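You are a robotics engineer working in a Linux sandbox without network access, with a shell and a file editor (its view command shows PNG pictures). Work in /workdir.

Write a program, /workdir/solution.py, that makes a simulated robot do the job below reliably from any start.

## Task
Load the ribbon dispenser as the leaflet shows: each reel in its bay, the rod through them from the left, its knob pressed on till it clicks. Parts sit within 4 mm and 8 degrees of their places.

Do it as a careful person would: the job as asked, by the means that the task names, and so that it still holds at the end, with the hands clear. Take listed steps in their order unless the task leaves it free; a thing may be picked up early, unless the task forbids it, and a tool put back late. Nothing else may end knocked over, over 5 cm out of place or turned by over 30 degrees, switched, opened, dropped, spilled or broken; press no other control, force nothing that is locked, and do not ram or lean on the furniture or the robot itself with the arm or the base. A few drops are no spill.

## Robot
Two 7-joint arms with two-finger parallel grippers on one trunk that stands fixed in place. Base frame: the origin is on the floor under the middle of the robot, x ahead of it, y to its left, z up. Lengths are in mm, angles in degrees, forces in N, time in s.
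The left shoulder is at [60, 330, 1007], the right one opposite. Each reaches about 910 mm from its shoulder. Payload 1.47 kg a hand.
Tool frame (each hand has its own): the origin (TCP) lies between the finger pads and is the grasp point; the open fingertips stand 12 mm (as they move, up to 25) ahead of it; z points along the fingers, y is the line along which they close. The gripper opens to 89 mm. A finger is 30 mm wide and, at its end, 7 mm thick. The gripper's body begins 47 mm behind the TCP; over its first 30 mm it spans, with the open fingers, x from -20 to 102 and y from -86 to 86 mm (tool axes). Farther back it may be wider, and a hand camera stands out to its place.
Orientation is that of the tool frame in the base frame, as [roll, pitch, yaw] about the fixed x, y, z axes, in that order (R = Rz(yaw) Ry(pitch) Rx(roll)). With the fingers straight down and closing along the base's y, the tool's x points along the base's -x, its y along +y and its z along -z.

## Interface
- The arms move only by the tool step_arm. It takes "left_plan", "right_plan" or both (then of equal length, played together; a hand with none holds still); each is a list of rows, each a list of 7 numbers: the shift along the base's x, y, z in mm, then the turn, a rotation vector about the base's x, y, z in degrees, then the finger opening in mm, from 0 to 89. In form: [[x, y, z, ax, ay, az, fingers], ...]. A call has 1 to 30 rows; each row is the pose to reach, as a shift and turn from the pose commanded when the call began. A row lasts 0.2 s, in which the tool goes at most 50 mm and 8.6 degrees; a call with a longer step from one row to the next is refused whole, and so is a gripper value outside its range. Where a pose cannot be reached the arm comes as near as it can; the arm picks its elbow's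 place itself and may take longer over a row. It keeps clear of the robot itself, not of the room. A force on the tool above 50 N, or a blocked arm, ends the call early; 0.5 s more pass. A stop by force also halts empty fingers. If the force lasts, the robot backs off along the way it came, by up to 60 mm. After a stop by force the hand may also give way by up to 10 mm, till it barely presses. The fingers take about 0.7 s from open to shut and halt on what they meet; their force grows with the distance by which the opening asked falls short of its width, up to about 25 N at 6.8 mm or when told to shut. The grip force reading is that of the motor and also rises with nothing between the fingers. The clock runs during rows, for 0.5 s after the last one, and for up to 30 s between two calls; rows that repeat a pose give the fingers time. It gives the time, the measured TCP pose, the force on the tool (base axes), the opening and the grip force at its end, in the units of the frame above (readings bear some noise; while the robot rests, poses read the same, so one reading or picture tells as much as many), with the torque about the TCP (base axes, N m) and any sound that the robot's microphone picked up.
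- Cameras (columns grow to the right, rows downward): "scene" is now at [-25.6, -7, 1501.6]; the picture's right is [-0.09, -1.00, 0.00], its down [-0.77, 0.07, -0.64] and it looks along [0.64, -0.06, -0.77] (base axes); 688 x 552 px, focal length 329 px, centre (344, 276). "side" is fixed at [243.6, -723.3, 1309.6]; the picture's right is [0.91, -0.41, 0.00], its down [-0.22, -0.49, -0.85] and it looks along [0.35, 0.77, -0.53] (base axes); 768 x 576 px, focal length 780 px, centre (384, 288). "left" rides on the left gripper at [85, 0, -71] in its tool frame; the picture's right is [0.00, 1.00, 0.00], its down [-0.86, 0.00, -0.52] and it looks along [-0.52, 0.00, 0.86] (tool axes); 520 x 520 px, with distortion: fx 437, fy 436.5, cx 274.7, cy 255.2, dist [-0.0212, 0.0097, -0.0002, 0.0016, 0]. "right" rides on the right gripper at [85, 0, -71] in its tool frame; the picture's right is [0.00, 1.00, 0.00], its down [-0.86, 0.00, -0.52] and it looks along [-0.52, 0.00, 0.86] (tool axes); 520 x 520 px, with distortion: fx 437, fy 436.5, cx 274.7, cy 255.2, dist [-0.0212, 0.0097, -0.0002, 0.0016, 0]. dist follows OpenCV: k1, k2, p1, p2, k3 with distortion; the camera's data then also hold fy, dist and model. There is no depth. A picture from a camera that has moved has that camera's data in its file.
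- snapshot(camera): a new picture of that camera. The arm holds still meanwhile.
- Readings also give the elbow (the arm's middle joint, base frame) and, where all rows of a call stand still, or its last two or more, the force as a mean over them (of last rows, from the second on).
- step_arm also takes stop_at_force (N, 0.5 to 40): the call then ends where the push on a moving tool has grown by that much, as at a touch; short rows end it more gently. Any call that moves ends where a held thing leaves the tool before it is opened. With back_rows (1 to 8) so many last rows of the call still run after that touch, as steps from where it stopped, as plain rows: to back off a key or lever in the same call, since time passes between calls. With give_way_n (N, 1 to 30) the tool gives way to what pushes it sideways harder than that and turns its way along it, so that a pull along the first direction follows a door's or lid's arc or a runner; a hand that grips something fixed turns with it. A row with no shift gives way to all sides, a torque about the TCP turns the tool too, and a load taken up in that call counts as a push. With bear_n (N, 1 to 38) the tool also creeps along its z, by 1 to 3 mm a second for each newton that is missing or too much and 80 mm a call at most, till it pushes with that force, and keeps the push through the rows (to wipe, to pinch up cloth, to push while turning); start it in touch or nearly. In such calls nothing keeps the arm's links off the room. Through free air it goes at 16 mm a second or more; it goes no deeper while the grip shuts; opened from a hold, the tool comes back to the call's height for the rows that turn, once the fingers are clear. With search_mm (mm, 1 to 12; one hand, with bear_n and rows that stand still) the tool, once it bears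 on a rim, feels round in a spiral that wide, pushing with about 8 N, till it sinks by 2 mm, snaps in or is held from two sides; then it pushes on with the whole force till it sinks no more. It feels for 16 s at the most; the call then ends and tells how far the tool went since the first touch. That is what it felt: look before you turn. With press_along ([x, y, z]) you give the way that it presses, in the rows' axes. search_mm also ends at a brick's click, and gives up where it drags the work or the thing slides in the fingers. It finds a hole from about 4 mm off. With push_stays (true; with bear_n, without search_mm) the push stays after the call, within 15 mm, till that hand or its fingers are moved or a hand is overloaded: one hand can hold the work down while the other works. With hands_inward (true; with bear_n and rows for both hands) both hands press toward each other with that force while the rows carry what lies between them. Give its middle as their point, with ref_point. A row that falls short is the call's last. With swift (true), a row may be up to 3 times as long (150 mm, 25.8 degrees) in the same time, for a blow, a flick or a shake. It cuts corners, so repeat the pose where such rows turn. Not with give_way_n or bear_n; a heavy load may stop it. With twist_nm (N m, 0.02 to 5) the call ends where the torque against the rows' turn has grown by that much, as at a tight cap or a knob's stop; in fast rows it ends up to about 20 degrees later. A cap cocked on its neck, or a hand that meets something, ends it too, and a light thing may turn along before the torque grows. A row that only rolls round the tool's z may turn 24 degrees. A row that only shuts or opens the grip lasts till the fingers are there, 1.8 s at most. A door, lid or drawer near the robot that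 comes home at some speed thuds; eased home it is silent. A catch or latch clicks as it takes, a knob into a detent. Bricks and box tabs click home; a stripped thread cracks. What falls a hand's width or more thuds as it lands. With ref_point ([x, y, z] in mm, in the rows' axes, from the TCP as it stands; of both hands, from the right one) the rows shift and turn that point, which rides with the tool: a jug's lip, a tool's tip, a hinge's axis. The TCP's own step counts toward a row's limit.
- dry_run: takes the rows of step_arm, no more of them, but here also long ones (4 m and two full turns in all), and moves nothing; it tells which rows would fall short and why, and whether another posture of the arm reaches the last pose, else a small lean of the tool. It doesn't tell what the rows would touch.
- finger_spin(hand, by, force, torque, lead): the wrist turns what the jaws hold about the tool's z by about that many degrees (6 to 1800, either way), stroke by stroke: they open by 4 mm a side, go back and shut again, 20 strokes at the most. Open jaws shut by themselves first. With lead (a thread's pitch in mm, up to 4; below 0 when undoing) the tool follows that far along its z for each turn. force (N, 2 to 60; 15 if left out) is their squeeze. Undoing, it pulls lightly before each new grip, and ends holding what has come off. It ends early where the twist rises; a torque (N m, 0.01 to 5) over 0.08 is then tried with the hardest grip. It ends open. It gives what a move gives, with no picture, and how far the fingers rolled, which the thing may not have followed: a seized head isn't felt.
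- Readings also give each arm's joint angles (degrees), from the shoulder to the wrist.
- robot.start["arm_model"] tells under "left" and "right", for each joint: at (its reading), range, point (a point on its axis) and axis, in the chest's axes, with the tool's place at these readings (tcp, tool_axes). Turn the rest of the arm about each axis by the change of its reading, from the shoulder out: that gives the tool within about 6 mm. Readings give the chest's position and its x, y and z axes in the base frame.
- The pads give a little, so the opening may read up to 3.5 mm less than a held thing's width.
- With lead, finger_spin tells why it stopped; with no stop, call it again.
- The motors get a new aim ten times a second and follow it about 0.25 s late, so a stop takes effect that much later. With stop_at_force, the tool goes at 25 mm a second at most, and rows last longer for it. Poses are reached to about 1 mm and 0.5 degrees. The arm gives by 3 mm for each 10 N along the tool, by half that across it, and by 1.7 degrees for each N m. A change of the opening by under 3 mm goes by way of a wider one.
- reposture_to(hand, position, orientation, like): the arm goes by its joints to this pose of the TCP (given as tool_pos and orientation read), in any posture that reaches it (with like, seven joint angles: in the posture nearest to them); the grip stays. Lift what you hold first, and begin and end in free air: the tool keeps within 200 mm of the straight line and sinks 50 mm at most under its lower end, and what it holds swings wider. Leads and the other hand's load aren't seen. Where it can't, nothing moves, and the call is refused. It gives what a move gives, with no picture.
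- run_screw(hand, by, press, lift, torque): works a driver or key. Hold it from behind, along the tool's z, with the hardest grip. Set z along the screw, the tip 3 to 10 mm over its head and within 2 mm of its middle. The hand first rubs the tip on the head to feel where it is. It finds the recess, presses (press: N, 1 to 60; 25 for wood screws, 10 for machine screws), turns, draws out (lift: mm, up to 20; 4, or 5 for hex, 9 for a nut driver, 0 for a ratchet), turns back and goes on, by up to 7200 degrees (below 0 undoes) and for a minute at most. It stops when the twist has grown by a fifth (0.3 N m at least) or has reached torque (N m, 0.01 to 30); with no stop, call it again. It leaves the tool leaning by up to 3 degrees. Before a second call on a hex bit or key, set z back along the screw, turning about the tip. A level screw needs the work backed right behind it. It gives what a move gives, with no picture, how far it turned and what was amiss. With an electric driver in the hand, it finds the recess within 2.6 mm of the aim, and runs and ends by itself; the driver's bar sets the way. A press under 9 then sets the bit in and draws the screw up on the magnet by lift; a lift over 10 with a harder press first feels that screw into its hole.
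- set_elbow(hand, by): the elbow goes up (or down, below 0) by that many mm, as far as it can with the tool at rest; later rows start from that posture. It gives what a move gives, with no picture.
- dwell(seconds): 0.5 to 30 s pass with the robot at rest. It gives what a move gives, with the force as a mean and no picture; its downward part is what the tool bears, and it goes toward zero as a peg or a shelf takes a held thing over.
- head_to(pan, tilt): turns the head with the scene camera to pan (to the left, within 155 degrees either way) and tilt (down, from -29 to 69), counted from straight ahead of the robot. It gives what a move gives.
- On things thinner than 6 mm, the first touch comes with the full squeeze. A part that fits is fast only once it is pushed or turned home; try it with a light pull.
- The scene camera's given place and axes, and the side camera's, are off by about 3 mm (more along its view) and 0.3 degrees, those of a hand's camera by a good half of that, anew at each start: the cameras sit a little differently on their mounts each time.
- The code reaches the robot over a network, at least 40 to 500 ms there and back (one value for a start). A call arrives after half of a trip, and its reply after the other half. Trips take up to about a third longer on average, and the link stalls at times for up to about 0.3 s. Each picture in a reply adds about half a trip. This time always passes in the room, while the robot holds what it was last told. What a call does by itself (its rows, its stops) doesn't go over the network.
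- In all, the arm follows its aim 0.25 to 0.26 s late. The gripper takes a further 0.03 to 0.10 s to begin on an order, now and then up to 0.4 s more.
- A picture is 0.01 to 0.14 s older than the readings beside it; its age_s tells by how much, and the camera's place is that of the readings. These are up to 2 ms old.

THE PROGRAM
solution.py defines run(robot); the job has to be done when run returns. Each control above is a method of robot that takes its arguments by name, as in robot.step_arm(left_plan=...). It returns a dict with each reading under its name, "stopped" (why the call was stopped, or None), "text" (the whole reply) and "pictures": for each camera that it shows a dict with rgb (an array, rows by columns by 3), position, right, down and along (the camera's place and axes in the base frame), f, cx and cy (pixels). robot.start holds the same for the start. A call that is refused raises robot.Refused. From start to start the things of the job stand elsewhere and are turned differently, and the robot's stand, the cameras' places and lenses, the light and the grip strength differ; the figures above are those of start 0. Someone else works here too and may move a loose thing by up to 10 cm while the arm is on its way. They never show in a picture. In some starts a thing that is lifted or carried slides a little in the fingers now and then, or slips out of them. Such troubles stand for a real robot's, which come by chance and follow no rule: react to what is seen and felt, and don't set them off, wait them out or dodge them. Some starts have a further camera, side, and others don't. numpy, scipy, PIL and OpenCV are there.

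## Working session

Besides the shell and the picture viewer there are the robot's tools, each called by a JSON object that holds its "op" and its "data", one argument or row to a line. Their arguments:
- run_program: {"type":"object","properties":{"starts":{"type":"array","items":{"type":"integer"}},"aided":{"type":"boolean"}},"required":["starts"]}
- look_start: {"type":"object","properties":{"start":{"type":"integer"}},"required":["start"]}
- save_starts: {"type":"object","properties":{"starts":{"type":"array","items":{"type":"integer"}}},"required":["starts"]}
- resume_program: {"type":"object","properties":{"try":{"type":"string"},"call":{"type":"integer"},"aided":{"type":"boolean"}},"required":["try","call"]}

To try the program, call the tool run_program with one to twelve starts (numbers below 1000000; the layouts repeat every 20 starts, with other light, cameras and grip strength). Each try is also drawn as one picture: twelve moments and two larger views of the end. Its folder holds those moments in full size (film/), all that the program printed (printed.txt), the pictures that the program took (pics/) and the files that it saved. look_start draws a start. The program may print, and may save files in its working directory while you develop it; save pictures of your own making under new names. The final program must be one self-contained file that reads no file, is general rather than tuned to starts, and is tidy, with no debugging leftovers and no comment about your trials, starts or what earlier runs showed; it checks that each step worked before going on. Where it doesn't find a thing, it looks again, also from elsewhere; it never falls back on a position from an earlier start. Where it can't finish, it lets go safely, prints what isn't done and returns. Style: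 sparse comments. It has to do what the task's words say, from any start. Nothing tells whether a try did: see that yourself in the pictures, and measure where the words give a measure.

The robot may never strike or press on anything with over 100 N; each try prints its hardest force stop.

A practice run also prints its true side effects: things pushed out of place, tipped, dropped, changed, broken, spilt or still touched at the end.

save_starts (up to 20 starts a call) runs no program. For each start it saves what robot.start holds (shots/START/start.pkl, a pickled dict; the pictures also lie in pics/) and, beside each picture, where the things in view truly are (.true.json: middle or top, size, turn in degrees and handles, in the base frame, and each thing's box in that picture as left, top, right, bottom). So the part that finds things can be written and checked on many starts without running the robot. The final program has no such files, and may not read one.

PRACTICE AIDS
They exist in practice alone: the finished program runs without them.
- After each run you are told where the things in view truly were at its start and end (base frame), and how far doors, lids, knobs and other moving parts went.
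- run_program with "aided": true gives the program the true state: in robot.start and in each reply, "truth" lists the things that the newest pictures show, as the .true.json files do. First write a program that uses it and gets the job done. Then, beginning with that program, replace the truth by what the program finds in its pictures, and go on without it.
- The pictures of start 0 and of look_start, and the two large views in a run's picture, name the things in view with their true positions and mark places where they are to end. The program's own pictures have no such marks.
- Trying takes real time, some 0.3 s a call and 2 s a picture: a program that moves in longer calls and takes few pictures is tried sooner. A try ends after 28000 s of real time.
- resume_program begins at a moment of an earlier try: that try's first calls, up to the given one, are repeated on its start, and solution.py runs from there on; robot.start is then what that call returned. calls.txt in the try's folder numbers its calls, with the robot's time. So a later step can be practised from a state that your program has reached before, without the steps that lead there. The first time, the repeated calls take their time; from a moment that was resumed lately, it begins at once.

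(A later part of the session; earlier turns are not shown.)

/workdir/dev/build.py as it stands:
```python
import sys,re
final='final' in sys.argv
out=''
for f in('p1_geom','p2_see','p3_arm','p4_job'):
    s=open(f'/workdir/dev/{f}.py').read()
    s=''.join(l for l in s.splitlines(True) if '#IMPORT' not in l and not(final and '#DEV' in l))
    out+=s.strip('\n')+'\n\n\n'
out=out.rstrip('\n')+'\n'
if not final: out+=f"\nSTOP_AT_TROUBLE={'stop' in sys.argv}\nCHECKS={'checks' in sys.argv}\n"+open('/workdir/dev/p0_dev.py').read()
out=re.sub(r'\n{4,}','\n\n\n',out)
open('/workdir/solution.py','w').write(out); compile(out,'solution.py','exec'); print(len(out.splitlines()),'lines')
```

{"op": "run_program", "data": {
  "starts": [0],
  "aided": true
}}

```text
start 0: the program crashed; ended at 23 s after 13 calls; force stops 0; side effects: none; picture: runs/008_start0/film.png
truly, at the start (base frame, mm): ribbon dispenser stand middle [578.0, -90.0, 774.0], turned -67.0 degrees; satin ribbon reel middle [588.0, -284.0, 777.0], turned -146.0 degrees; satin ribbon reel middle [531.0, -323.0, 777.0], turned -146.0 degrees; satin ribbon reel middle [635.0, -252.0, 777.0], turned -146.0 degrees; dispenser rod middle [549.0, 133.0, 766.0], turned -70.0 degrees; rod knob middle [592.0, 78.0, 764.0], turned 75.0 degrees; rod rest middle [575.0, 123.0, 753.0], turned -103.0 degrees; spool cradle middle [578.0, -291.0, 752.0], turned 34.0 degrees; letter peg middle [475.0, 380.0, 767.0], turned -90.0 degrees; letter peg middle [420.0, 380.0, 767.0], turned -90.0 degrees; letter peg middle [530.0, 380.0, 767.0], turned -90.0 degrees; letter rack middle [475.0, 380.0, 750.0], turned -90.0 degrees
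truly, at the end (base frame, mm): ribbon dispenser stand middle [533.0, -136.0, 774.0], turned -55.0 degrees; satin ribbon reel middle [588.0, -284.0, 777.0], turned -146.0 degrees; satin ribbon reel middle [531.0, -323.0, 777.0], turned -146.0 degrees; satin ribbon reel middle [635.0, -252.0, 777.0], turned -146.0 degrees; dispenser rod middle [549.0, 133.0, 766.0], turned -70.0 degrees; rod knob middle [592.0, 78.0, 764.0], turned 75.0 degrees; leaflet middle [794.0, -145.0, 873.0], turned -90.0 degrees; rod rest middle [575.0, 123.0, 753.0], turned -103.0 degrees; spool cradle middle [578.0, -291.0, 752.0], turned 34.0 degrees; letter peg middle [420.0, 380.0, 767.0], turned -90.0 degrees; letter peg middle [475.0, 380.0, 767.0], turned -90.0 degrees; letter rack middle [475.0, 380.0, 750.0], turned -90.0 degrees; letter peg middle [530.0, 380.0, 767.0], turned -90.0 degrees; peg holder middle [475.0, 565.0, 758.0], turned -90.0 degrees; stamp handle middle [575.0, 565.0, 790.0], turned -90.0 degrees; handle rest middle [575.0, 565.0, 749.0], turned -90.0 degrees
the stand was moved
Traceback (most recent call last):
  File "solution.py", line 1232, in attempt
    return step(*arguments)
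  File "solution.py", line 1057, in set_stand
    self.calibrate(near)
    ~~~~~~~~~~~~~~^^^^^^
  File "solution.py", line 861, in calibrate
    raise Trouble('the stand was moved')
<run_path>.Trouble: the stand was moved

During handling of the above exception, another exception occurred:

Traceback (most recent call last):
  File "solution.py", line 1244, in run
    job.attempt(job.set_stand)
    ~~~~~~~~~~~^^^^^^^^^^^^^^^
  File "solution.py", line 1235, in attempt
    dev_trouble(trouble)  #DEV
    ~~~~~~~~~~~^^^^^^^^^
  File "solution.py", line 1298, in dev_trouble
    if DEV.stop: raise SystemError(str(t))
                 ^^^^^^^^^^^^^^^^^^^^^^^^^
SystemError: the stand was moved
```

```bash
cd /workdir; cat runs/008_start0/log.txt; python dev/build.py checks
```

```text
  1 None snapshot left {'taken': ''} cpu 0
  2 None snapshot right {'taken': ''} cpu 0
  3 2.4 reposture_to   cpu 0
  4 5.1 reposture_to   cpu 0
  5 6.3 head_to   cpu 0
  7 None snapshot scene {'taken': ''} cpu 0
leaflet leaflet [ 696.62 -142.25  740.  ] yaw -90.45 pitch -0.00 match [0.79]  
  8 12.9 right n18 [ 187.3  374.8 -138.5   -1.    -0.1   59.8   89. ]  -> [535.7, -56.5, 891.9] F [0.0, -0.16, -0.3] gap 88.5 J [ 25 105 -91]  
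  10 None snapshot right {'taken': ''} cpu 1
track stand [562.63 -85.48 740.  ] yaw -90.00 pitch 0.00 match [0.2]  ([578.0, -90.0, 774.0], -67.0, 0)
search stand [575.94 -88.32 740.  ] yaw -67.39 pitch -0.00 match [0.45]  ([578.0, -90.0, 774.0], -67.0, 0)
  11 21.5 right n21 [ 62.9 -18.2 -13.1   0.2  -0.1 -99.8  89. ]  -> [599.8, -73.9, 879.0] F [0.03, 0.22, -0.03] gap 88.5 J [ 8 91 -2]  
  13 None snapshot right {'taken': ''} cpu 4
track stand [569.81 -89.39 740.  ] yaw -65.95 pitch -0.00 match [0.13]  ([533.0, -136.0, 774.0], -55.0, 0)
TROUBLE the stand was moved
1298 lines
```

{"op": "run_program", "data": {
  "starts": [0],
  "aided": true
}}

```text
start 0: the program ran to its end; ended at 539 s after 320 calls; force stops 0; side effects: none; picture: runs/009_start0/film.png
truly, at the start (base frame, mm): ribbon dispenser stand middle [578.0, -90.0, 774.0], turned -67.0 degrees; satin ribbon reel middle [588.0, -284.0, 777.0], turned -146.0 degrees; satin ribbon reel middle [531.0, -323.0, 777.0], turned -146.0 degrees; satin ribbon reel middle [635.0, -252.0, 777.0], turned -146.0 degrees; dispenser rod middle [549.0, 133.0, 766.0], turned -70.0 degrees; rod knob middle [592.0, 78.0, 764.0], turned 75.0 degrees; rod rest middle [575.0, 123.0, 753.0], turned -103.0 degrees; spool cradle middle [578.0, -291.0, 752.0], turned 34.0 degrees; letter peg middle [475.0, 380.0, 767.0], turned -90.0 degrees; letter peg middle [420.0, 380.0, 767.0], turned -90.0 degrees; letter peg middle [530.0, 380.0, 767.0], turned -90.0 degrees; letter rack middle [475.0, 380.0, 750.0], turned -90.0 degrees
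truly, at the end (base frame, mm): ribbon dispenser stand middle [555.0, -91.0, 774.0], turned -90.0 degrees; satin ribbon reel middle [555.0, -57.0, 789.0], turned 0.0 degrees; satin ribbon reel middle [555.0, -87.0, 789.0], turned 0.0 degrees; satin ribbon reel middle [555.0, -122.0, 789.0], turned 0.0 degrees; dispenser rod middle [555.0, -88.0, 791.0], turned 0.0 degrees; rod knob middle [555.0, -159.0, 791.0], turned 2.0 degrees; letter peg middle [420.0, 380.0, 767.0], turned -90.0 degrees; letter peg middle [475.0, 380.0, 767.0], turned -90.0 degrees; letter rack middle [475.0, 380.0, 750.0], turned -90.0 degrees; letter peg middle [530.0, 380.0, 767.0], turned -90.0 degrees; peg holder middle [475.0, 565.0, 758.0], turned -90.0 degrees; stamp handle middle [575.0, 565.0, 790.0], turned -90.0 degrees; handle rest middle [575.0, 565.0, 749.0], turned -90.0 degrees; spool cradle middle [578.0, -291.0, 752.0], turned 34.0 degrees; letter peg middle [420.0, 750.0, 767.0], turned -90.0 degrees; letter peg middle [475.0, 750.0, 767.0], turned -90.0 degrees
```

```bash
cd /workdir; grep -v snapshot runs/009_start0/log.txt | cut -c1-230 | sed 's/  */ /g' | awk 'NR<=75 || 0'
```

```text
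 3 2.5 reposture_to cpu 0
 4 5.1 reposture_to cpu 0
 5 6.3 head_to cpu 0
leaflet leaflet [ 696.58 -142.4 740. ] yaw -90.32 pitch 0.00 match [0.8] 
 8 13.0 right n18 [ 188.3 373.9 -138.2 -1. -0.2 60. 89. ] -> [536.4, -57.2, 892.4] F [-0.04, -0.16, -0.3] gap 88.5 J [ 25 105 -92] 
track stand [562.44 -84.49 740. ] yaw -89.21 pitch 0.00 match [0.2] ([578.0, -90.0, 774.0], -67.0, 0)
search stand [575.94 -88.32 740. ] yaw -67.33 pitch -0.00 match [0.44] ([578.0, -90.0, 774.0], -67.0, 0)
 11 21.5 right n21 [ 62. -17.6 -13.3 0.1 0. -99.9 89. ] -> [600.0, -73.9, 879.0] F [0.04, 0.24, -0.01] gap 88.5 J [ 8 91 -2] 
track stand [580.4 -87.86 740. ] yaw -66.80 pitch -0.00 match [0.38] ([578.0, -90.0, 774.0], -67.0, 0)
 14 29.2 right n27 [ -28.1 -41.4 -0.3 -0.1 -0.1 -130.1 89. ] -> [573.0, -115.2, 877.8] F [-0.27, 0.12, 0.57] gap 88.5 J [-13 104 118] 
track stand [578.89 -93.44 740. ] yaw -67.35 pitch 0.00 match [0.42] ([578.0, -90.0, 774.0], -67.0, 0)
calibrate [ 0.36 2.76 -1.43 0.05 0.11 -0.04] stand [578.44 -90.04 740. ] yaw -67.07 pitch 0.00 match [0.54 0.5 0.54] ([578.0, -90.0, 774.0], -67.0, 0)
 17 38.6 right n30 [-212.9 -301.4 145.4 -0.2 -1. 162.9 89. ] -> [359.0, -415.6, 1023.3] F [0.2, 0.4, 0.1] gap 88.5 J [-32 137 -59] 
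 18 40.3 right n5 [ -9.4 -13.3 6.4 0. -0. 7.2 89. ] -> [349.4, -430.2, 1029.8] F [-0.58, 0.03, -0.09] gap 88.5 J [-34 136 -66] 
 19 42.0 reposture_to cpu 6
 22 47.9 right n18 [ 227.7 340.4 -171.7 0.1 -0.1 42.8 89. ] -> [577.3, -88.6, 860.1] F [0.13, 0.04, 0.24] gap 88.5 J [ 22 101 -80] 
track stand [578.31 -89.94 740. ] yaw -67.05 pitch 0.00 match [0.55] ([578.0, -90.0, 774.0], -67.0, 0)
 25 51.0 right n4 [ 0.4 -0.6 -41.1 -0.2 -0. 0.1 89. ] -> [577.4, -88.1, 816.5] F [0.07, -0.13, -0.17] gap 88.5 J [ 21 103 -78] 
 26 53.4 right n9 [ 0. 0. -35. 0. 0. 0. 89.] 5 -> [578.0, -90.1, 781.4] F [0.4, 0.5, 1.1] gap 88.5 J [ 20 103 -77] 
 27 54.4 right n2 [ 0.2 0.1 1.1 0.1 0. 0.1 89. ] -> [578.0, -90.4, 783.4] F [-0.2, -0.4, -0.8] gap 88.5 J [ 20 103 -77] 
 28 56.3 right n3 [0. 0. 0. 0. 0. 0. 0.] -> [578.0, -90.6, 783.5] F [-0.22, -0.14, 0.39] gap 60.0 J [ 20 103 -77] 
 29 58.5 right n8 [-24.1 -3.1 7.6 -0. -0. -23. 0. ] -> [553.9, -93.2, 790.2] F [-0.02, -0.29, -3.99] gap 60.0 J [ 17 110 -56] 
 30 61.2 right n13 [ 0. 0. -12. 0. 0. 0. 0.] 3 -> [554.1, -92.9, 783.5] F [-0.4, 0.8, -4.4] gap 60.0 J [ 16 110 -56] stopped in row 10 (right hand): the force on the tool changed by as much as was asked; the commanded 
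 31 62.9 right n3 [ 0. 0. 0. 0. 0. 0. 80.] -> [554.0, -93.0, 783.4] F [-0.1, 0.16, -0.29] gap 80.1 J [ 17 110 -56] 
 32 64.5 right n5 [ 0. 0. 67.1 -0. 0. 0. 80. ] -> [553.7, -92.5, 850.7] F [-0.29, -0.32, 0.1] gap 80.1 J [ 19 108 -58] 
 33 68.9 right n18 [-203.9 -337.3 179.4 0.1 -0. -20.2 80. ] -> [350.6, -430.5, 1030.4] F [-0.01, 0.13, -0.02] gap 80.1 J [ -5 137 -86] 
 34 74.3 left n24 [ 181. -549.6 -139.6 1. 0.1 -60. 89. ] -> [530.4, -118.6, 889.3] F [0.22, -0.31, 0.26] gap 89.0 J [ 32 71 -74] 
track stand [556.63 -93.09 740. ] yaw -89.61 pitch 0.00 match [0.42] ([554.0, -93.0, 774.0], -90.0, 0)
 37 80.9 left n21 [ 50.3 10.8 -12.4 0. -0.3 99.9 89. ] -> [581.1, -107.5, 877.9] F [-0.26, 0.17, -0.03] gap 89.0 J [13 57 14] 
track stand [553.74 -89.9 740. ] yaw -89.78 pitch 0.00 match [0.45] ([554.0, -93.0, 774.0], -90.0, 0)
 40 88.7 left n27 [-28.1 42.6 -0.3 0.2 0.1 129.9 89. ] -> [553.6, -65.4, 878.1] F [-0.05, 0.06, 0.17] gap 89.0 J [-10 82 134] 
track stand [552.38 -94.37 740. ] yaw -89.78 pitch -0.00 match [0.49] ([554.0, -93.0, 774.0], -90.0, 0)
calibrate [ 2.02 -1.1 -2.85 0.02 0.01 -0.27] stand [554.08 -92.72 740. ] yaw -89.42 pitch 0.00 match [0.5 0.52 0.57] ([554.0, -93.0, 774.0], -90.0, 0)
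 43 98.0 left n30 [-194.6 474.4 145.9 0.3 -1.2 -162.7 89. ] -> [359.0, 408.3, 1025.0] F [-0.1, -0.2, 0.1] gap 89.0 J [-33 136 -56] 
 44 99.6 left n5 [-8.6 20.9 6.4 -0. -0. -7.2 89. ] -> [350.8, 428.3, 1031.2] F [-0.02, -0.03, -0.23] gap 89.0 J [-35 136 -64] 
 45 101.5 reposture_to cpu 9
 48 106.5 right n14 [ 213.5 180.1 -129. -1. -0.2 60.1 89. ] -> [562.2, -248.8, 900.1] F [0.25, 0.24, 0.08] gap 88.8 J [ 4 115 -119] 
search red reel [ 586.23 -282.7 775.99] yaw 34.07 pitch 0.11 match [0.61] ([588.0, -284.0, 777.0], -146.0, 90)
 51 114.8 right n24 [ 14.1 -39.4 -62.4 12.1 -1.6 -95.6 76. ] -> [577.8, -290.9, 837.8] F [0.15, -0.08, -0.11] gap 76.0 J [ -5 124 -40] 
track red reel [ 587.92 -284.24 778.22] yaw 34.30 pitch 0.09 match [0.62] ([588.0, -284.0, 777.0], -146.0, 90)
pick red reel [ 587.53 -284.47 777.25] yaw 34.16 pitch 0.18 match [0.59 0.62] ([588.0, -284.0, 777.0], -146.0, 90)
 54 117.8 right n3 [ 3.9 1.2 -18.2 0.1 -0.1 0.1 76. ] -> [582.6, -288.3, 820.0] F [0.25, 0.35, 0.05] gap 76.0 J [ -4 124 -41] 
 55 120.0 right n8 [ 2.7 2.3 -27.8 0. 0. 0. 76. ] 5 -> [584.2, -285.2, 792.3] F [0.1, 0.4, 0.5] gap 75.8 J [ -3 124 -42] 
 56 121.1 right n2 [ 0.8 -0.5 -0.1 -0.2 0. 0.1 76. ] -> [585.3, -285.9, 792.8] F [-0.8, -0.4, 0.4] gap 76.0 J [ -4 124 -41] 
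 57 122.7 right n3 [0. 0. 0. 0. 0. 0. 0.] -> [585.3, -285.9, 792.9] F [0.04, 0.11, 0.0] gap 54.0 J [ -4 124 -41] 
 58 124.8 right n7 [ 0. 0. 85.6 0. 0. -0. 0. ] -> [586.5, -286.8, 878.1] F [-0.1, -0.08, 0.04] gap 54.0 J [ -5 120 -38] 
 59 128.2 right n14 [-32.2 226. -9.2 -0.1 0.2 56.4 0. ] -> [553.1, -60.7, 867.5] F [0.03, -0.09, -0.33] gap 54.0 J [ 11 108 -69] 
track red reel [552.81 -57.57 852.96] yaw 90.81 pitch -0.08 match [0.63] ('local', array([ 0.6 , -0.16, 14.96]), array([56.45, -0.21, 9.83])) ([553.0, -58.0, 852.0], -140.0, 90)
track stand [554.23 -93.03 740. ] yaw -89.69 pitch 0.00 match [0.56] ([554.0, -93.0, 774.0], -90.0, 0)
 62 131.0 right n3 [ 0.8 -3.2 -12.4 0.1 0. -0.4 0. ] -> [553.4, -64.0, 855.8] F [0.01, 0.32, -0.36] gap 54.0 J [ 11 109 -69] 
 63 132.1 right n2 [ 0.6 0.1 -0.1 0.1 0.1 0. 0. ] -> [554.5, -64.0, 856.0] F [-0.2, 0.9, 1.0] gap 54.0 J [ 11 109 -69] 
 64 134.7 right n10 [ 0. 0. -28. 0. 0. 0. 0.] 3 -> [555.9, -63.5, 827.8] F [0.5, -0.4, -1.0] gap 54.0 J [ 10 110 -70] 
 65 135.7 right n2 [-1.2 1.3 -1.2 0.1 0.1 0.1 0. ] -> [554.2, -62.2, 826.6] F [-0.1, -0.1, 0.2] gap 54.0 J [ 11 110 -69] 
 66 136.8 right n2 [ 0. 0.4 -0.3 0.1 0.1 0. 0. ] -> [554.4, -62.3, 826.7] F [0.6, 0.9, -0.4] gap 54.0 J [ 11 110 -69] 
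 67 137.8 right n2 [-0.1 0.5 -0.4 0.1 0.1 0. 0. ] -> [554.3, -62.6, 826.1] F [-0.3, -0.6, 0.1] gap 54.0 J [ 11 110 -69] 
 68 138.8 right n2 [-0.1 0.7 0. 0.1 -0.3 0. 0. ] -> [553.1, -61.7, 826.1] F [-0.8, 0.1, -0.1] gap 54.0 J [ 11 111 -70] 
 69 139.9 right n2 [ 0.8 0.1 0. -0.3 0.1 0.1 0. ] -> [554.3, -61.5, 825.8] F [-0.3, -0.2, -1.7] gap 54.0 J [ 11 110 -70] 
 70 140.9 right n2 [-0.1 -0.1 0.2 0.1 0.1 -0.3 0. ] -> [554.2, -61.5, 825.8] F [0.1, 0.0, 0.2] gap 54.0 J [ 11 110 -69] 
 71 142.0 right n2 [ 0. -0.1 0.2 0.1 0.1 0. 0. ] -> [554.0, -61.3, 827.2] F [0.0, 0.1, -0.9] gap 54.0 J [ 11 110 -69] 
 72 143.0 right n2 [ 0.1 -0.2 -0.7 0.1 0.1 0. 0. ] -> [553.2, -61.5, 827.0] F [0.3, -0.2, 0.1] gap 54.0 J [ 11 110 -69] 
check red reel [552.92 -58.49 812.21] yaw 90.28 pitch -0.19 match [0.57] ('local', array([ 0.45, -0.18, 15.09]), array([56.43, -0.21, 9.94])) ([553.0, -59.0, 811.0], -169.0, 90)
check stand [553.99 -93.08 740. ] yaw -89.72 pitch 0.00 match [0.53] ([554.0, -93.0, 774.0], -90.0, 0)
rel [-34.6 -0.91 72.21]
 75 146.7 right n7 [ 0. 0. -3. 0. 0. 0. 0.] 2.5 -> [554.6, -61.5, 823.4] F [-0.2, -0.2, -0.1] gap 54.0 J [ 11 110 -69] 
 76 147.7 right n2 [-0.3 -0.1 -0.2 0.1 -0.3 0. 0. ] -> [554.4, -61.5, 823.4] F [-0.8, 0.2, -0.1] gap 54.0 J [ 11 110 -69] 
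check red reel [554.23 -58.59 808.56] yaw 90.27 pitch -0.37 match [0.55] ('local', array([ 0.35, -0.19, 15.12]), array([56.4 , -0.19, 10.12])) ([554.0, -59.0, 807.0], -131.0, 90)
check stand [554.06 -93.28 740. ] yaw -89.74 pitch 0.00 match [0.51] ([554.0, -93.0, 774.0], -90.0, 0)
rel [-34.69 0.33 68.56]
 79 151.6 right n8 [ 0. 0. -3.5 0. 0. 0. 0. ] 2.5 -> [552.8, -61.4, 819.8] F [-0.5, -0.5, -0.3] gap 54.0 J [ 11 111 -69] 
 80 153.6 right n7 [ 0. 0. -10. 0. 0. 0. 0.] 4 -> [553.1, -61.9, 809.4] F [0.3, 1.0, -1.0] gap 54.0 J [ 11 111 -70] 
 81 155.9 right n9 [ 0. 0. -5. 0. 0. 0. 0.] 2.5 -> [554.1, -61.2, 806.5] F [0.0, 0.8, 1.7] gap 54.0 J [ 11 111 -69] stopped in row 9 (right hand): the force on the tool changed by as much as was asked; the commanded pose now
 82 157.4 right n3 [ 0. 0. 0. 0. 0. 0. 74.] -> [554.1, -61.2, 806.4] F [0.14, 0.2, 0.11] gap 73.8 J [ 11 111 -69] 
 83 159.0 right n5 [ 0. 0. 75. 0. 0. 0. 74.] -> [555.9, -61.8, 881.0] F [0.08, 0.03, 0.16] gap 73.8 J [ 11 107 -68] 
 84 162.6 right n14 [-22.1 -14.2 12.2 -10. -4.5 49.8 89. ] -> [531.9, -74.8, 893.1] F [-0.08, -0.04, -0.18] gap 88.9 J [ 17 108 -107] 
track stand [554.3 -92.66 740. ] yaw -89.78 pitch 0.00 match [0.49] ([554.0, -93.0, 774.0], -90.0, 0)
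```

View /workdir/runs/009_start0/film.png

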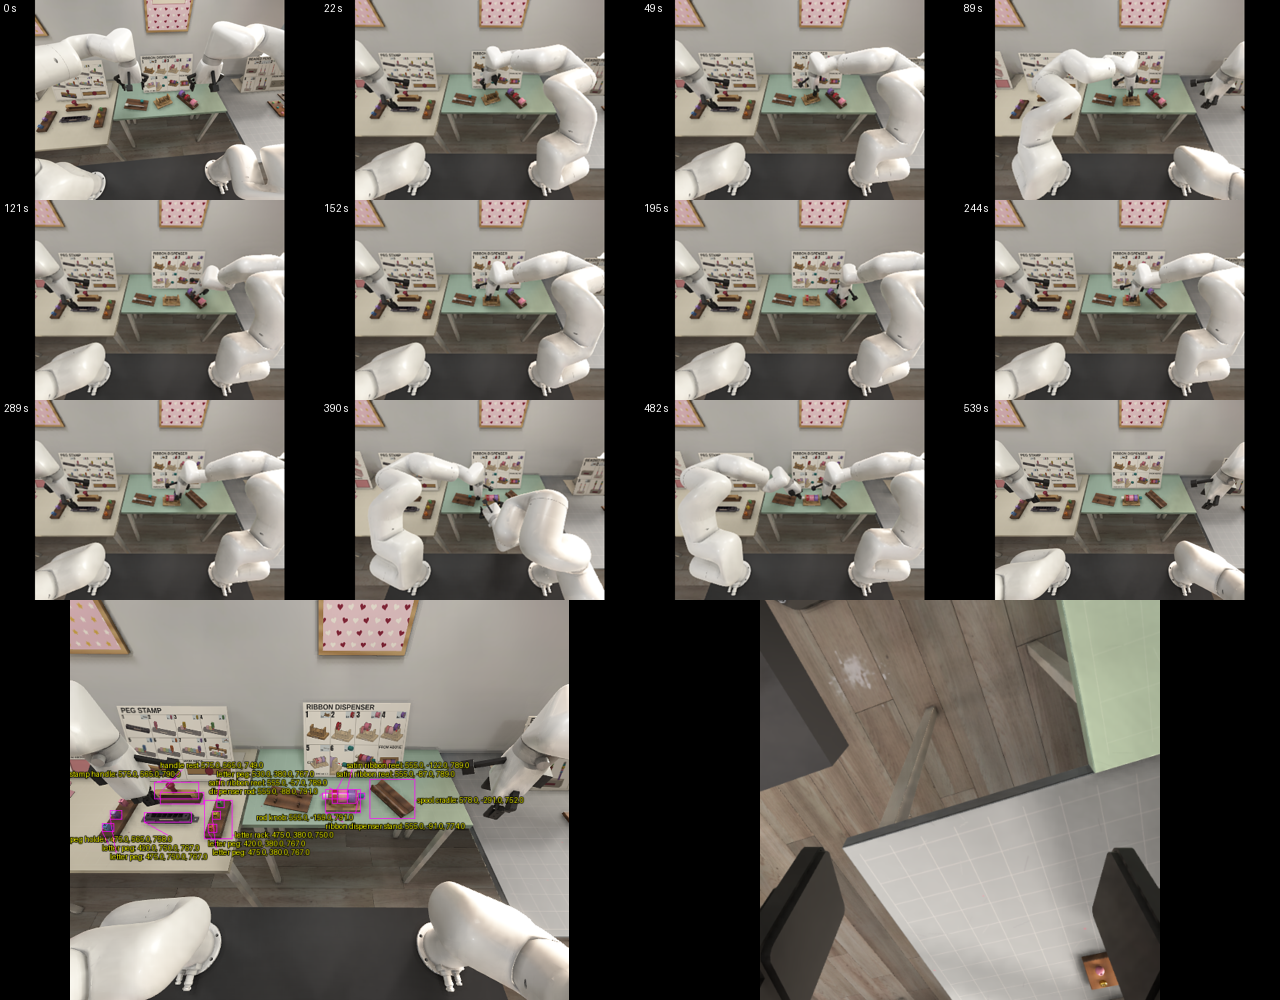

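```bash
cd /workdir; ls; ls dev runs; wc -l dev/p*.py; sed -n 75,200p runs/009_start0/log.txt | cut -c1-220
```

```text
dev
pics
runs
shots
solution.py
start0
tab.py
v
dev:
base.py
build.py
cal0.pkl
fit1.py
fit2.py
fit3.py
fit4.py
fitdims.py
p0_dev.py
p1_geom.py
p2_see.py
p3_arm.py
p4_job.py
par1.pkl
par2.pkl
t1.py
t2.py
t3.py
t4.py
t5.py
tu.py
u.py

runs:
002_start7
003_start0
004_start0
005_start0
006_start0
007_start6
008_start0
009_start0
   46 dev/p0_dev.py
  273 dev/p1_geom.py
  260 dev/p2_see.py
  180 dev/p3_arm.py
  539 dev/p4_job.py
 1298 total
  72 143.0 right n2 [ 0.1 -0.2 -0.7  0.1  0.1  0.   0. ]  -> [553.2, -61.5, 827.0] F [0.3, -0.2, 0.1] gap 54.0 J [ 11 110 -69]  
  74 None snapshot right {'taken': ''} cpu 12
check red reel [552.92 -58.49 812.21] yaw 90.28 pitch -0.19 match [0.57] ('local', array([ 0.45, -0.18, 15.09]), array([56.43, -0.21,  9.94])) ([553.0, -59.0, 811.0], -169.0, 90)
check stand [553.99 -93.08 740.  ] yaw -89.72 pitch 0.00 match [0.53]  ([554.0, -93.0, 774.0], -90.0, 0)
rel [-34.6   -0.91  72.21]
  75 146.7 right n7 [ 0.  0. -3.  0.  0.  0.  0.] 2.5 -> [554.6, -61.5, 823.4] F [-0.2, -0.2, -0.1] gap 54.0 J [ 11 110 -69]  
  76 147.7 right n2 [-0.3 -0.1 -0.2  0.1 -0.3  0.   0. ]  -> [554.4, -61.5, 823.4] F [-0.8, 0.2, -0.1] gap 54.0 J [ 11 110 -69]  
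  78 None snapshot right {'taken': ''} cpu 12
check red reel [554.23 -58.59 808.56] yaw 90.27 pitch -0.37 match [0.55] ('local', array([ 0.35, -0.19, 15.12]), array([56.4 , -0.19, 10.12])) ([554.0, -59.0, 807.0], -131.0, 90)
check stand [554.06 -93.28 740.  ] yaw -89.74 pitch 0.00 match [0.51]  ([554.0, -93.0, 774.0], -90.0, 0)
rel [-34.69   0.33  68.56]
  79 151.6 right n8 [ 0.   0.  -3.5  0.   0.   0.   0. ] 2.5 -> [552.8, -61.4, 819.8] F [-0.5, -0.5, -0.3] gap 54.0 J [ 11 111 -69]  
  80 153.6 right n7 [  0.   0. -10.   0.   0.   0.   0.] 4 -> [553.1, -61.9, 809.4] F [0.3, 1.0, -1.0] gap 54.0 J [ 11 111 -70]  
  81 155.9 right n9 [ 0.  0. -5.  0.  0.  0.  0.] 2.5 -> [554.1, -61.2, 806.5] F [0.0, 0.8, 1.7] gap 54.0 J [ 11 111 -69] stopped in row 9 (right hand): the force on the tool changed by as much as was asked; the commande
  82 157.4 right n3 [ 0.  0.  0.  0.  0.  0. 74.]  -> [554.1, -61.2, 806.4] F [0.14, 0.2, 0.11] gap 73.8 J [ 11 111 -69]  
  83 159.0 right n5 [ 0.  0. 75.  0.  0.  0. 74.]  -> [555.9, -61.8, 881.0] F [0.08, 0.03, 0.16] gap 73.8 J [ 11 107 -68]  
  84 162.6 right n14 [-22.1 -14.2  12.2 -10.   -4.5  49.8  89. ]  -> [531.9, -74.8, 893.1] F [-0.08, -0.04, -0.18] gap 88.9 J [  17  108 -107]  
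  86 None snapshot right {'taken': ''} cpu 12
track stand [554.3  -92.66 740.  ] yaw -89.78 pitch 0.00 match [0.49]  ([554.0, -93.0, 774.0], -90.0, 0)
track red reel [553.89 -57.98 789.28] yaw -89.77 pitch 0.12 match [0.59] ('local', array([-34.68,  -0.28,  49.28]), array([57.3 ,  0.01,  0.12])) ([554.0, -58.0, 789.0], -10.0, 90)
verify [-34.68  -0.28  49.28] 0.1 red reel [553.89 -57.98 789.28] yaw -89.77 pitch 0.12 match [0.59] ('local', array([-34.68,  -0.28,  49.28]), array([57.3 ,  0.01,  0.12])) ([554.0, -58.0, 789.0], -10.0, 90)
  87 168.7 right n18 [-182.4 -354.7  136.7    0.7    0.1  -70.    89. ]  -> [348.5, -430.9, 1031.1] F [0.13, -0.4, -0.32] gap 88.9 J [ -6 137 -86]  
  89 None snapshot scene {'taken': ''} cpu 13
  90 173.7 right n14 [ 156.3  140.7 -129.4   -0.9   -0.1   60.    89. ]  -> [505.5, -291.7, 899.6] F [0.27, -0.09, 0.14] gap 88.9 J [  -1  128 -124]  
  92 None snapshot right {'taken': ''} cpu 13
search pink reel [ 529.05 -322.33  779.48] yaw 33.32 pitch -1.38 match [0.64]  ([531.0, -323.0, 777.0], -55.0, 90)
  93 183.3 right n30 [  18.7  -14.6  -29.1    6.7   -5.5 -157.7   76. ]  -> [524.3, -304.4, 870.6] F [0.0, -0.2, -1.0] gap 75.4 J [ -4 131  35]  
  94 189.6 right n28 [  14.   -11.   -29.6   -5.6   -0.2 -118.7   76. ]  -> [537.1, -315.6, 842.4] F [0.07, -0.1, -0.55] gap 75.4 J [-13 116 151]  
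  96 None snapshot right {'taken': ''} cpu 15
track pink reel [ 530.35 -323.81  778.2 ] yaw 34.25 pitch 0.14 match [0.65]  ([531.0, -323.0, 777.0], -55.0, 90)
pick pink reel [ 530.52 -323.72  777.76] yaw 33.98 pitch -0.21 match [0.63 0.55]  ([531.0, -323.0, 777.0], -55.0, 90)
  97 192.6 right n3 [ -0.9  -3.6 -21.8  -0.    0.    0.6  76. ]  -> [536.1, -319.6, 819.3] F [0.06, -0.38, -0.11] gap 75.4 J [-13 117 150]  
  98 194.7 right n7 [ -3.4  -2.6 -26.6   0.    0.    0.   76. ] 5 -> [533.8, -321.4, 794.0] F [-0.9, 0.8, 0.4] gap 75.4 J [-12 119 150]  
  99 195.7 right n2 [-0.8 -0.6 -0.9  0.  -0.1  0.1 76. ]  -> [532.5, -322.6, 793.3] F [-0.4, 0.2, -0.4] gap 75.4 J [-12 119 150]  
  100 197.3 right n3 [0. 0. 0. 0. 0. 0. 0.]  -> [532.5, -322.5, 793.2] F [0.01, 0.05, 0.2] gap 54.0 J [-12 119 150]  
  101 199.4 right n7 [ 0.   0.  85.1  0.  -0.  -0.   0. ]  -> [532.8, -321.3, 877.6] F [-0.1, 0.11, 0.13] gap 54.0 J [-13 115 150]  
  102 206.1 right n30 [ 16.2 172.1  -0.1   0.2   0.1 175.9   0. ]  -> [551.0, -150.0, 877.5] F [-0.1, -1.4, 0.0] gap 54.0 J [  9 123 -10]  
  103 210.3 right n18 [ 5.6 59.  -9.  -0.   0.  60.3  0. ]  -> [554.1, -91.4, 868.6] F [0.15, -0.22, -0.79] gap 54.0 J [ 20 111 -69]  
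  105 None snapshot right {'taken': ''} cpu 16
track pink reel [553.98 -89.15 853.88] yaw -89.48 pitch 0.45 match [0.63] ('local', array([-0.3 , -0.13, 14.99]), array([-56.38,   0.34, -10.2 ])) ([554.0, -89.0, 852.0], -158.0, 90)
track stand [554.09 -92.79 740.  ] yaw -89.61 pitch 0.00 match [0.46]  ([554.0, -93.0, 774.0], -90.0, 0)
  106 213.3 right n3 [  0.   -0.3 -12.7   0.5   0.   -0.1   0. ]  -> [554.8, -92.3, 856.6] F [0.31, -0.31, -0.15] gap 54.0 J [ 20 112 -70]  
  107 214.3 right n2 [-0.4  0.6 -0.6 -0.   0.1 -0.1  0. ]  -> [554.9, -91.0, 856.6] F [-0.1, 0.1, 0.4] gap 54.0 J [ 20 112 -70]  
  108 216.9 right n10 [  0.   0. -28.   0.   0.   0.   0.] 3 -> [553.4, -91.0, 827.9] F [-0.7, 0.1, 0.1] gap 54.0 J [ 19 113 -70]  
  109 218.0 right n2 [ 0.6 -0.1 -1.1 -0.   0.1 -0.1  0. ]  -> [553.7, -90.8, 826.7] F [-0.1, 0.2, -0.2] gap 54.0 J [ 19 113 -70]  
  110 219.0 right n2 [ 0.3 -0.3 -0.3 -0.   0.1 -0.1  0. ]  -> [554.0, -90.8, 825.7] F [-0.4, 0.5, -0.1] gap 54.0 J [ 19 113 -69]  
  111 220.0 right n2 [ 0.1 -0.3  0.4 -0.  -0.2  0.1  0. ]  -> [554.3, -90.8, 825.6] F [0.7, 0.3, -0.5] gap 54.0 J [ 19 113 -70]  
  112 221.1 right n2 [-0.1 -0.3  0.5 -0.  -0.1  0.2  0. ]  -> [555.1, -90.6, 826.8] F [-0.1, 0.0, -0.7] gap 54.0 J [ 19 113 -70]  
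  113 222.1 right n2 [-0.6 -0.4 -0.3 -0.   0.1 -0.1  0. ]  -> [555.0, -90.7, 826.6] F [-0.6, 0.0, -0.8] gap 54.0 J [ 19 113 -70]  
  114 223.2 right n2 [-0.6 -0.3 -0.2 -0.   0.1 -0.1  0. ]  -> [554.4, -91.2, 826.3] F [-0.2, 0.1, 1.1] gap 54.0 J [ 19 113 -70]  
  116 None snapshot right {'taken': ''} cpu 16
check pink reel [554.32 -89.25 811.15] yaw -89.51 pitch 0.30 match [0.58] ('local', array([-0.79, -0.1 , 15.25]), array([-56.32,   0.31, -10.54])) ([554.0, -89.0, 810.0], 159.0, 90)
check stand [554.08 -92.68 740.  ] yaw -89.76 pitch 0.00 match [0.43]  ([554.0, -93.0, 774.0], -90.0, 0)
rel [-3.43  0.26 71.15]
  117 226.9 right n7 [ 0.  0. -3.  0.  0.  0.  0.] 2.5 -> [554.8, -91.8, 823.4] F [0.6, 2.8, 0.2] gap 54.0 J [ 19 114 -70]  
  118 227.9 right n2 [-0.4  0.4 -0.1 -0.1  0.1 -0.1  0. ]  -> [553.1, -92.0, 822.2] F [0.5, 1.5, 0.4] gap 54.0 J [ 19 113 -69]  
  119 228.9 right n2 [ 0.8  0.6  0.8  0.2 -0.3  0.3  0. ]  -> [554.8, -91.0, 822.8] F [0.8, -0.1, 0.3] gap 54.0 J [ 19 113 -69]  
  120 230.0 right n2 [-0.4 -0.1  0.4  0.2  0.1 -0.1  0. ]  -> [554.7, -90.8, 823.8] F [0.6, 0.4, -0.3] gap 54.0 J [ 19 113 -69]  
  121 231.0 right n2 [-0.4 -0.3 -0.3  0.2  0.1 -0.1  0. ]  -> [554.2, -91.4, 824.8] F [0.9, 0.5, 0.5] gap 54.0 J [ 19 114 -70]  
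  122 232.1 right n2 [-0.   0.2 -1.  -0.2  0.1 -0.1  0. ]  -> [554.2, -91.3, 823.7] F [-0.1, 0.1, -0.4] gap 54.0 J [ 19 114 -70]  
  123 233.1 right n2 [-0.   0.1 -0.3 -0.2  0.1 -0.1  0. ]  -> [554.2, -91.7, 823.4] F [0.1, -0.3, 0.1] gap 54.0 J [ 19 113 -69]  
  124 234.2 right n2 [-0.   0.4 -0.1  0.2  0.1  0.3  0. ]  -> [553.5, -91.2, 823.4] F [0.3, 0.2, 0.3] gap 54.0 J [ 19 113 -70]  
  125 235.2 right n2 [ 0.5  0.  -0.1 -0.  -0.1  0.   0. ]  -> [553.5, -91.1, 823.5] F [0.1, -0.4, -0.7] gap 54.0 J [ 19 113 -70]  
  127 None snapshot right {'taken': ''} cpu 16
check pink reel [553.35 -89.4  808.09] yaw -89.64 pitch 0.54 match [0.6] ('local', array([-1.08, -0.1 , 15.47]), array([-56.27,   0.32, -10.77])) ([554.0, -89.0, 807.0], 164.0, 90)
check stand [553.94 -92.93 740.  ] yaw -89.72 pitch 0.00 match [0.44]  ([554.0, -93.0, 774.0], -90.0, 0)
rel [-3.54 -0.57 68.09]
  128 239.1 right n8 [ 0.   0.  -3.5  0.   0.   0.   0. ] 2.5 -> [553.6, -90.4, 820.0] F [0.3, 0.1, -0.1] gap 54.0 J [ 19 113 -70]  
  129 241.1 right n7 [  0.   0. -10.   0.   0.   0.   0.] 4 -> [554.4, -90.6, 810.2] F [0.0, -0.4, 0.0] gap 54.0 J [ 19 113 -70]  
  130 243.9 right n9 [ 0.  0. -5.  0.  0.  0.  0.] 2.5 -> [554.4, -91.5, 805.4] F [-0.6, -0.2, 0.7] gap 54.0 J [ 19 114 -70] stopped in row 9 (right hand): the force on the tool changed by as much as was asked; the comma
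  131 245.4 right n3 [ 0.  0.  0.  0.  0.  0. 74.]  -> [554.5, -91.5, 805.4] F [-0.26, 0.2, 0.02] gap 74.0 J [ 19 114 -70]  
  132 247.0 right n5 [ 0.  0. 75. -0. -0.  0. 74.]  -> [555.4, -90.8, 878.5] F [0.09, 0.35, 0.37] gap 74.0 J [ 20 110 -70]  
  133 250.7 right n14 [-22.1  15.6  14.  -10.3  -5.   49.8  89. ]  -> [532.6, -75.3, 893.7] F [-0.03, -0.49, 0.25] gap 88.8 J [  26  108 -104]  
  135 None snapshot right {'taken': ''} cpu 17
track stand [554.12 -92.73 740.  ] yaw -89.81 pitch 0.00 match [0.45]  ([554.0, -93.0, 774.0], -90.0, 0)
track pink reel [553.95 -89.27 789.25] yaw -90.05 pitch 0.42 match [0.64] ('local', array([-3.46, -0.16, 49.25]), array([57.29, -0.24,  0.42])) ([554.0, -89.0, 789.0], -180.0, 90)
verify [-3.46 -0.16 49.25] 0.5 pink reel [553.95 -89.27 789.25] yaw -90.05 pitch 0.42 match [0.64] ('local', array([-3.46, -0.16, 49.25]), array([57.29, -0.24,  0.42])) ([554.0, -89.0, 789.0], -180.0, 90)
  136 256.7 right n18 [-182.7 -354.6  136.4    0.9    0.3  -70.    89. ]  -> [349.3, -431.0, 1031.2] F [0.01, 0.03, -0.28] gap 88.8 J [  1 137 -90]  
  138 None snapshot scene {'taken': ''} cpu 17
  139 261.9 right n15 [ 260.9  213.6 -129.4   -1.    -0.    59.9   89. ]  -> [610.4, -217.6, 901.1] F [0.36, -0.08, -0.25] gap 88.8 J [  15  101 -113]  
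  141 None snapshot right {'taken': ''} cpu 18
search purple reel [ 631.38 -248.33  777.34] yaw 33.37 pitch -0.89 match [0.6]  ([635.0, -252.0, 777.0], -79.0, 90)
  142 270.1 right n24 [ 10.5 -37.9 -61.8  12.1  -1.9 -96.2  76. ]  -> [620.4, -254.9, 837.6] F [0.13, 0.08, -0.12] gap 76.1 J [  2 114 -32]  
  144 None snapshot right {'taken': ''} cpu 19
track purple reel [ 635.1  -252.3   778.42] yaw 34.25 pitch -0.20 match [0.68]  ([635.0, -252.0, 777.0], -79.0, 90)
pick purple reel [ 634.96 -252.42  777.93] yaw 34.38 pitch 0.02 match [0.67 0.51]  ([635.0, -252.0, 777.0], -79.0, 90)
  145 273.3 right n3 [  6.9  -2.4 -18.3   0.    0.    1.1  76. ]  -> [628.0, -255.9, 819.9] F [0.19, 0.04, -0.5] gap 76.1 J [  2 112 -34]  
  146 275.3 right n7 [  3.6   1.2 -27.3   0.    0.    0.   76. ] 5 -> [630.5, -255.4, 793.8] F [0.5, -0.8, 1.1] gap 76.1 J [  2 112 -34]  
  147 276.3 right n2 [ 0.7  0.5 -0.8 -0.   0.1 -0.2 76. ]  -> [631.3, -255.4, 792.7] F [0.3, -0.2, -0.9] gap 76.1 J [  2 112 -34]  
  148 278.0 right n3 [0. 0. 0. 0. 0. 0. 0.]  -> [631.3, -255.3, 792.6] F [0.11, -0.28, 0.07] gap 54.3 J [  2 112 -34]  
  149 280.0 right n7 [ 0.   0.  84.7  0.  -0.   0.   0. ]  -> [633.3, -254.6, 878.5] F [-0.23, 0.05, -0.06] gap 54.3 J [  2 109 -32]  
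  150 283.4 right n14 [-78.4 126.9  -9.9   0.   -0.   55.9   0. ]  -> [553.8, -127.0, 868.1] F [0.23, 0.26, 0.01] gap 54.3 J [ 16 114 -75]  
  152 None snapshot right {'taken': ''} cpu 20
track purple reel [ 553.74 -122.11  853.76] yaw 89.88 pitch -0.22 match [0.63] ('local', array([ 2.3 , -0.19, 14.97]), array([56.37,  0.39, 10.26])) ([554.0, -122.0, 852.0], 1.0, 90)
track stand [554.17 -93.74 740.  ] yaw -89.76 pitch 0.00 match [0.47]  ([554.0, -93.0, 774.0], -90.0, 0)
  153 286.4 right n3 [  0.5   0.2 -12.6   0.2   0.1   0.3   0. ]  -> [554.0, -126.9, 855.1] F [0.06, -0.08, -0.31] gap 54.3 J [ 16 115 -76]  
  154 289.1 right n10 [  0.   0. -28.   0.   0.   0.   0.] 3 -> [554.4, -127.9, 826.4] F [-0.4, -0.2, -0.4] gap 54.3 J [ 16 116 -76]  
  155 290.1 right n2 [ 0.1 -1.  -0.4  0.2  0.1 -0.1  0. ]  -> [554.8, -128.7, 826.4] F [0.1, 0.4, 0.4] gap 54.3 J [ 16 116 -76]  
  156 291.1 right n2 [-0.2 -0.4 -0.4  0.2 -0.1  0.2  0. ]  -> [554.7, -129.0, 826.5] F [-0.4, 2.3, 0.2] gap 54.3 J [ 16 116 -77]  
  157 292.1 right n2 [-0.1 -0.2 -0.5 -0.3 -0.1 -0.1  0. ]  -> [554.5, -128.9, 825.8] F [0.1, 3.3, 0.1] gap 54.3 J [ 16 116 -77]  
  158 293.2 right n2 [ 0.  -0.3  0.   0.   0.2 -0.1  0. ]  -> [554.4, -129.1, 825.8] F [-0.4, 2.7, -0.7] gap 54.3 J [ 16 116 -77]  
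  159 294.2 right n2 [ 0.1 -0.1  0.  -0.1 -0.1 -0.1  0. ]  -> [554.4, -129.1, 825.8] F [0.4, 2.6, -0.1] gap 54.3 J [ 16 116 -77]  
  160 295.3 right n2 [ 0.1 -0.1  0.  -0.1 -0.1 -0.1  0. ]  -> [554.1, -129.5, 826.0] F [-0.2, 2.1, 0.9] gap 54.3 J [ 16 116 -76]  
  161 296.3 right n2 [ 0.3  0.2 -0.1  0.1  0.1  0.1  0. ]  -> [554.1, -129.5, 825.9] F [-0.2, 2.0, 0.7] gap 54.3 J [ 16 116 -76]  
  162 297.3 right n2 [ 0.3  0.2 -0.1  0.1  0.1  0.1  0. ]  -> [554.1, -129.5, 825.9] F [0.1, 0.5, 0.1] gap 54.3 J [ 16 116 -76]  
  164 None snapshot right {'taken': ''} cpu 20
check purple reel [ 553.98 -124.88  811.09] yaw 90.07 pitch -0.55 match [0.59] ('local', array([ 1.97, -0.11, 15.29]), array([56.31,  0.41, 10.59])) ([554.0, -125.0, 810.0], 5.0, 90)
check stand [554.17 -93.61 740.  ] yaw -89.76 pitch 0.00 match [0.49]  ([554.0, -94.0, 774.0], -90.0, 0)
rel [31.27 -0.32 71.09]
  165 301.0 right n7 [ 0.  0. -3.  0.  0.  0.  0.] 2.5 -> [555.1, -129.5, 822.3] F [-0.6, -0.9, 0.2] gap 54.3 J [ 16 116 -76]  
  166 302.0 right n2 [-0.4  0.2  0.4  0.2  0.1  0.1  0. ]  -> [555.4, -128.5, 822.0] F [0.2, 0.1, -0.1] gap 54.3 J [ 16 116 -76]  
  167 303.1 right n2 [-0.6 -0.5  0.6  0.2  0.1  0.1  0. ]  -> [554.1, -129.5, 821.9] F [0.3, 0.5, -0.6] gap 54.3 J [ 16 116 -77]  
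  168 304.1 right n2 [ 0.3  0.2  0.6 -0.2  0.1 -0.2  0. ]  -> [553.9, -129.6, 823.1] F [-0.5, -0.2, -0.1] gap 54.3 J [ 16 116 -77]  
  169 305.1 right n2 [ 0.4  0.2 -0.2 -0.2  0.1 -0.2  0. ]  -> [553.9, -129.5, 823.1] F [-0.9, -0.1, -0.8] gap 54.3 J [ 16 116 -76]  
  170 306.2 right n2 [ 0.4  0.2 -0.2  0.2  0.1  0.1  0. ]  -> [555.3, -129.0, 824.2] F [0.2, 0.5, 0.3] gap 54.3 J [ 16 116 -76]  
  171 307.2 right n2 [-0.5 -0.2 -1.   0.2 -0.3  0.1  0. ]  -> [553.6, -129.2, 823.0] F [0.5, -0.3, 0.3] gap 54.3 J [ 16 117 -77]  
  172 308.2 right n2 [ 0.7 -0.1 -0.1 -0.2  0.1  0.1  0. ]  -> [554.9, -129.2, 822.8] F [-0.3, -0.3, -0.5] gap 54.3 J [ 16 116 -77]  
  173 309.3 right n2 [-0.3 -0.1  0.  -0.2  0.1  0.1  0. ]  -> [554.8, -129.4, 822.7] F [0.1, -0.2, -0.7] gap 54.3 J [ 16 116 -77]  
  175 None snapshot right {'taken': ''} cpu 21
check purple reel [ 554.61 -124.85  807.87] yaw 90.52 pitch -0.68 match [0.59] ('local', array([ 1.78, -0.14, 15.38]), array([56.28,  0.46, 10.72])) ([555.0, -125.0, 807.0], 5.0, 90)
check stand [554.24 -93.77 740.  ] yaw -89.74 pitch 0.00 match [0.51]  ([554.0, -94.0, 774.0], -90.0, 0)
rel [31.08  0.24 67.87]
  176 313.1 right n8 [ 0.   0.  -3.5  0.   0.   0.   0. ] 2.5 -> [554.0, -128.8, 818.3] F [-0.1, -0.3, 0.1] gap 54.3 J [ 16 116 -76]  
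  177 315.1 right n7 [  0.   0. -10.   0.   0.   0.   0.] 4 -> [554.5, -129.6, 809.6] F [-1.0, 1.3, -0.5] gap 54.3 J [ 16 116 -76]  
  178 317.7 right n9 [ 0.  0. -5.  0.  0.  0.  0.] 2.5 -> [554.5, -129.6, 804.3] F [-0.6, -0.2, 0.1] gap 54.3 J [ 16 117 -77] stopped in row 9 (right hand): the force on the tool changed by as much as was asked; the comm
  179 319.2 right n3 [ 0.  0.  0.  0.  0.  0. 74.]  -> [554.5, -129.6, 804.3] F [-0.05, -0.1, -0.05] gap 74.1 J [ 16 117 -77]  
```

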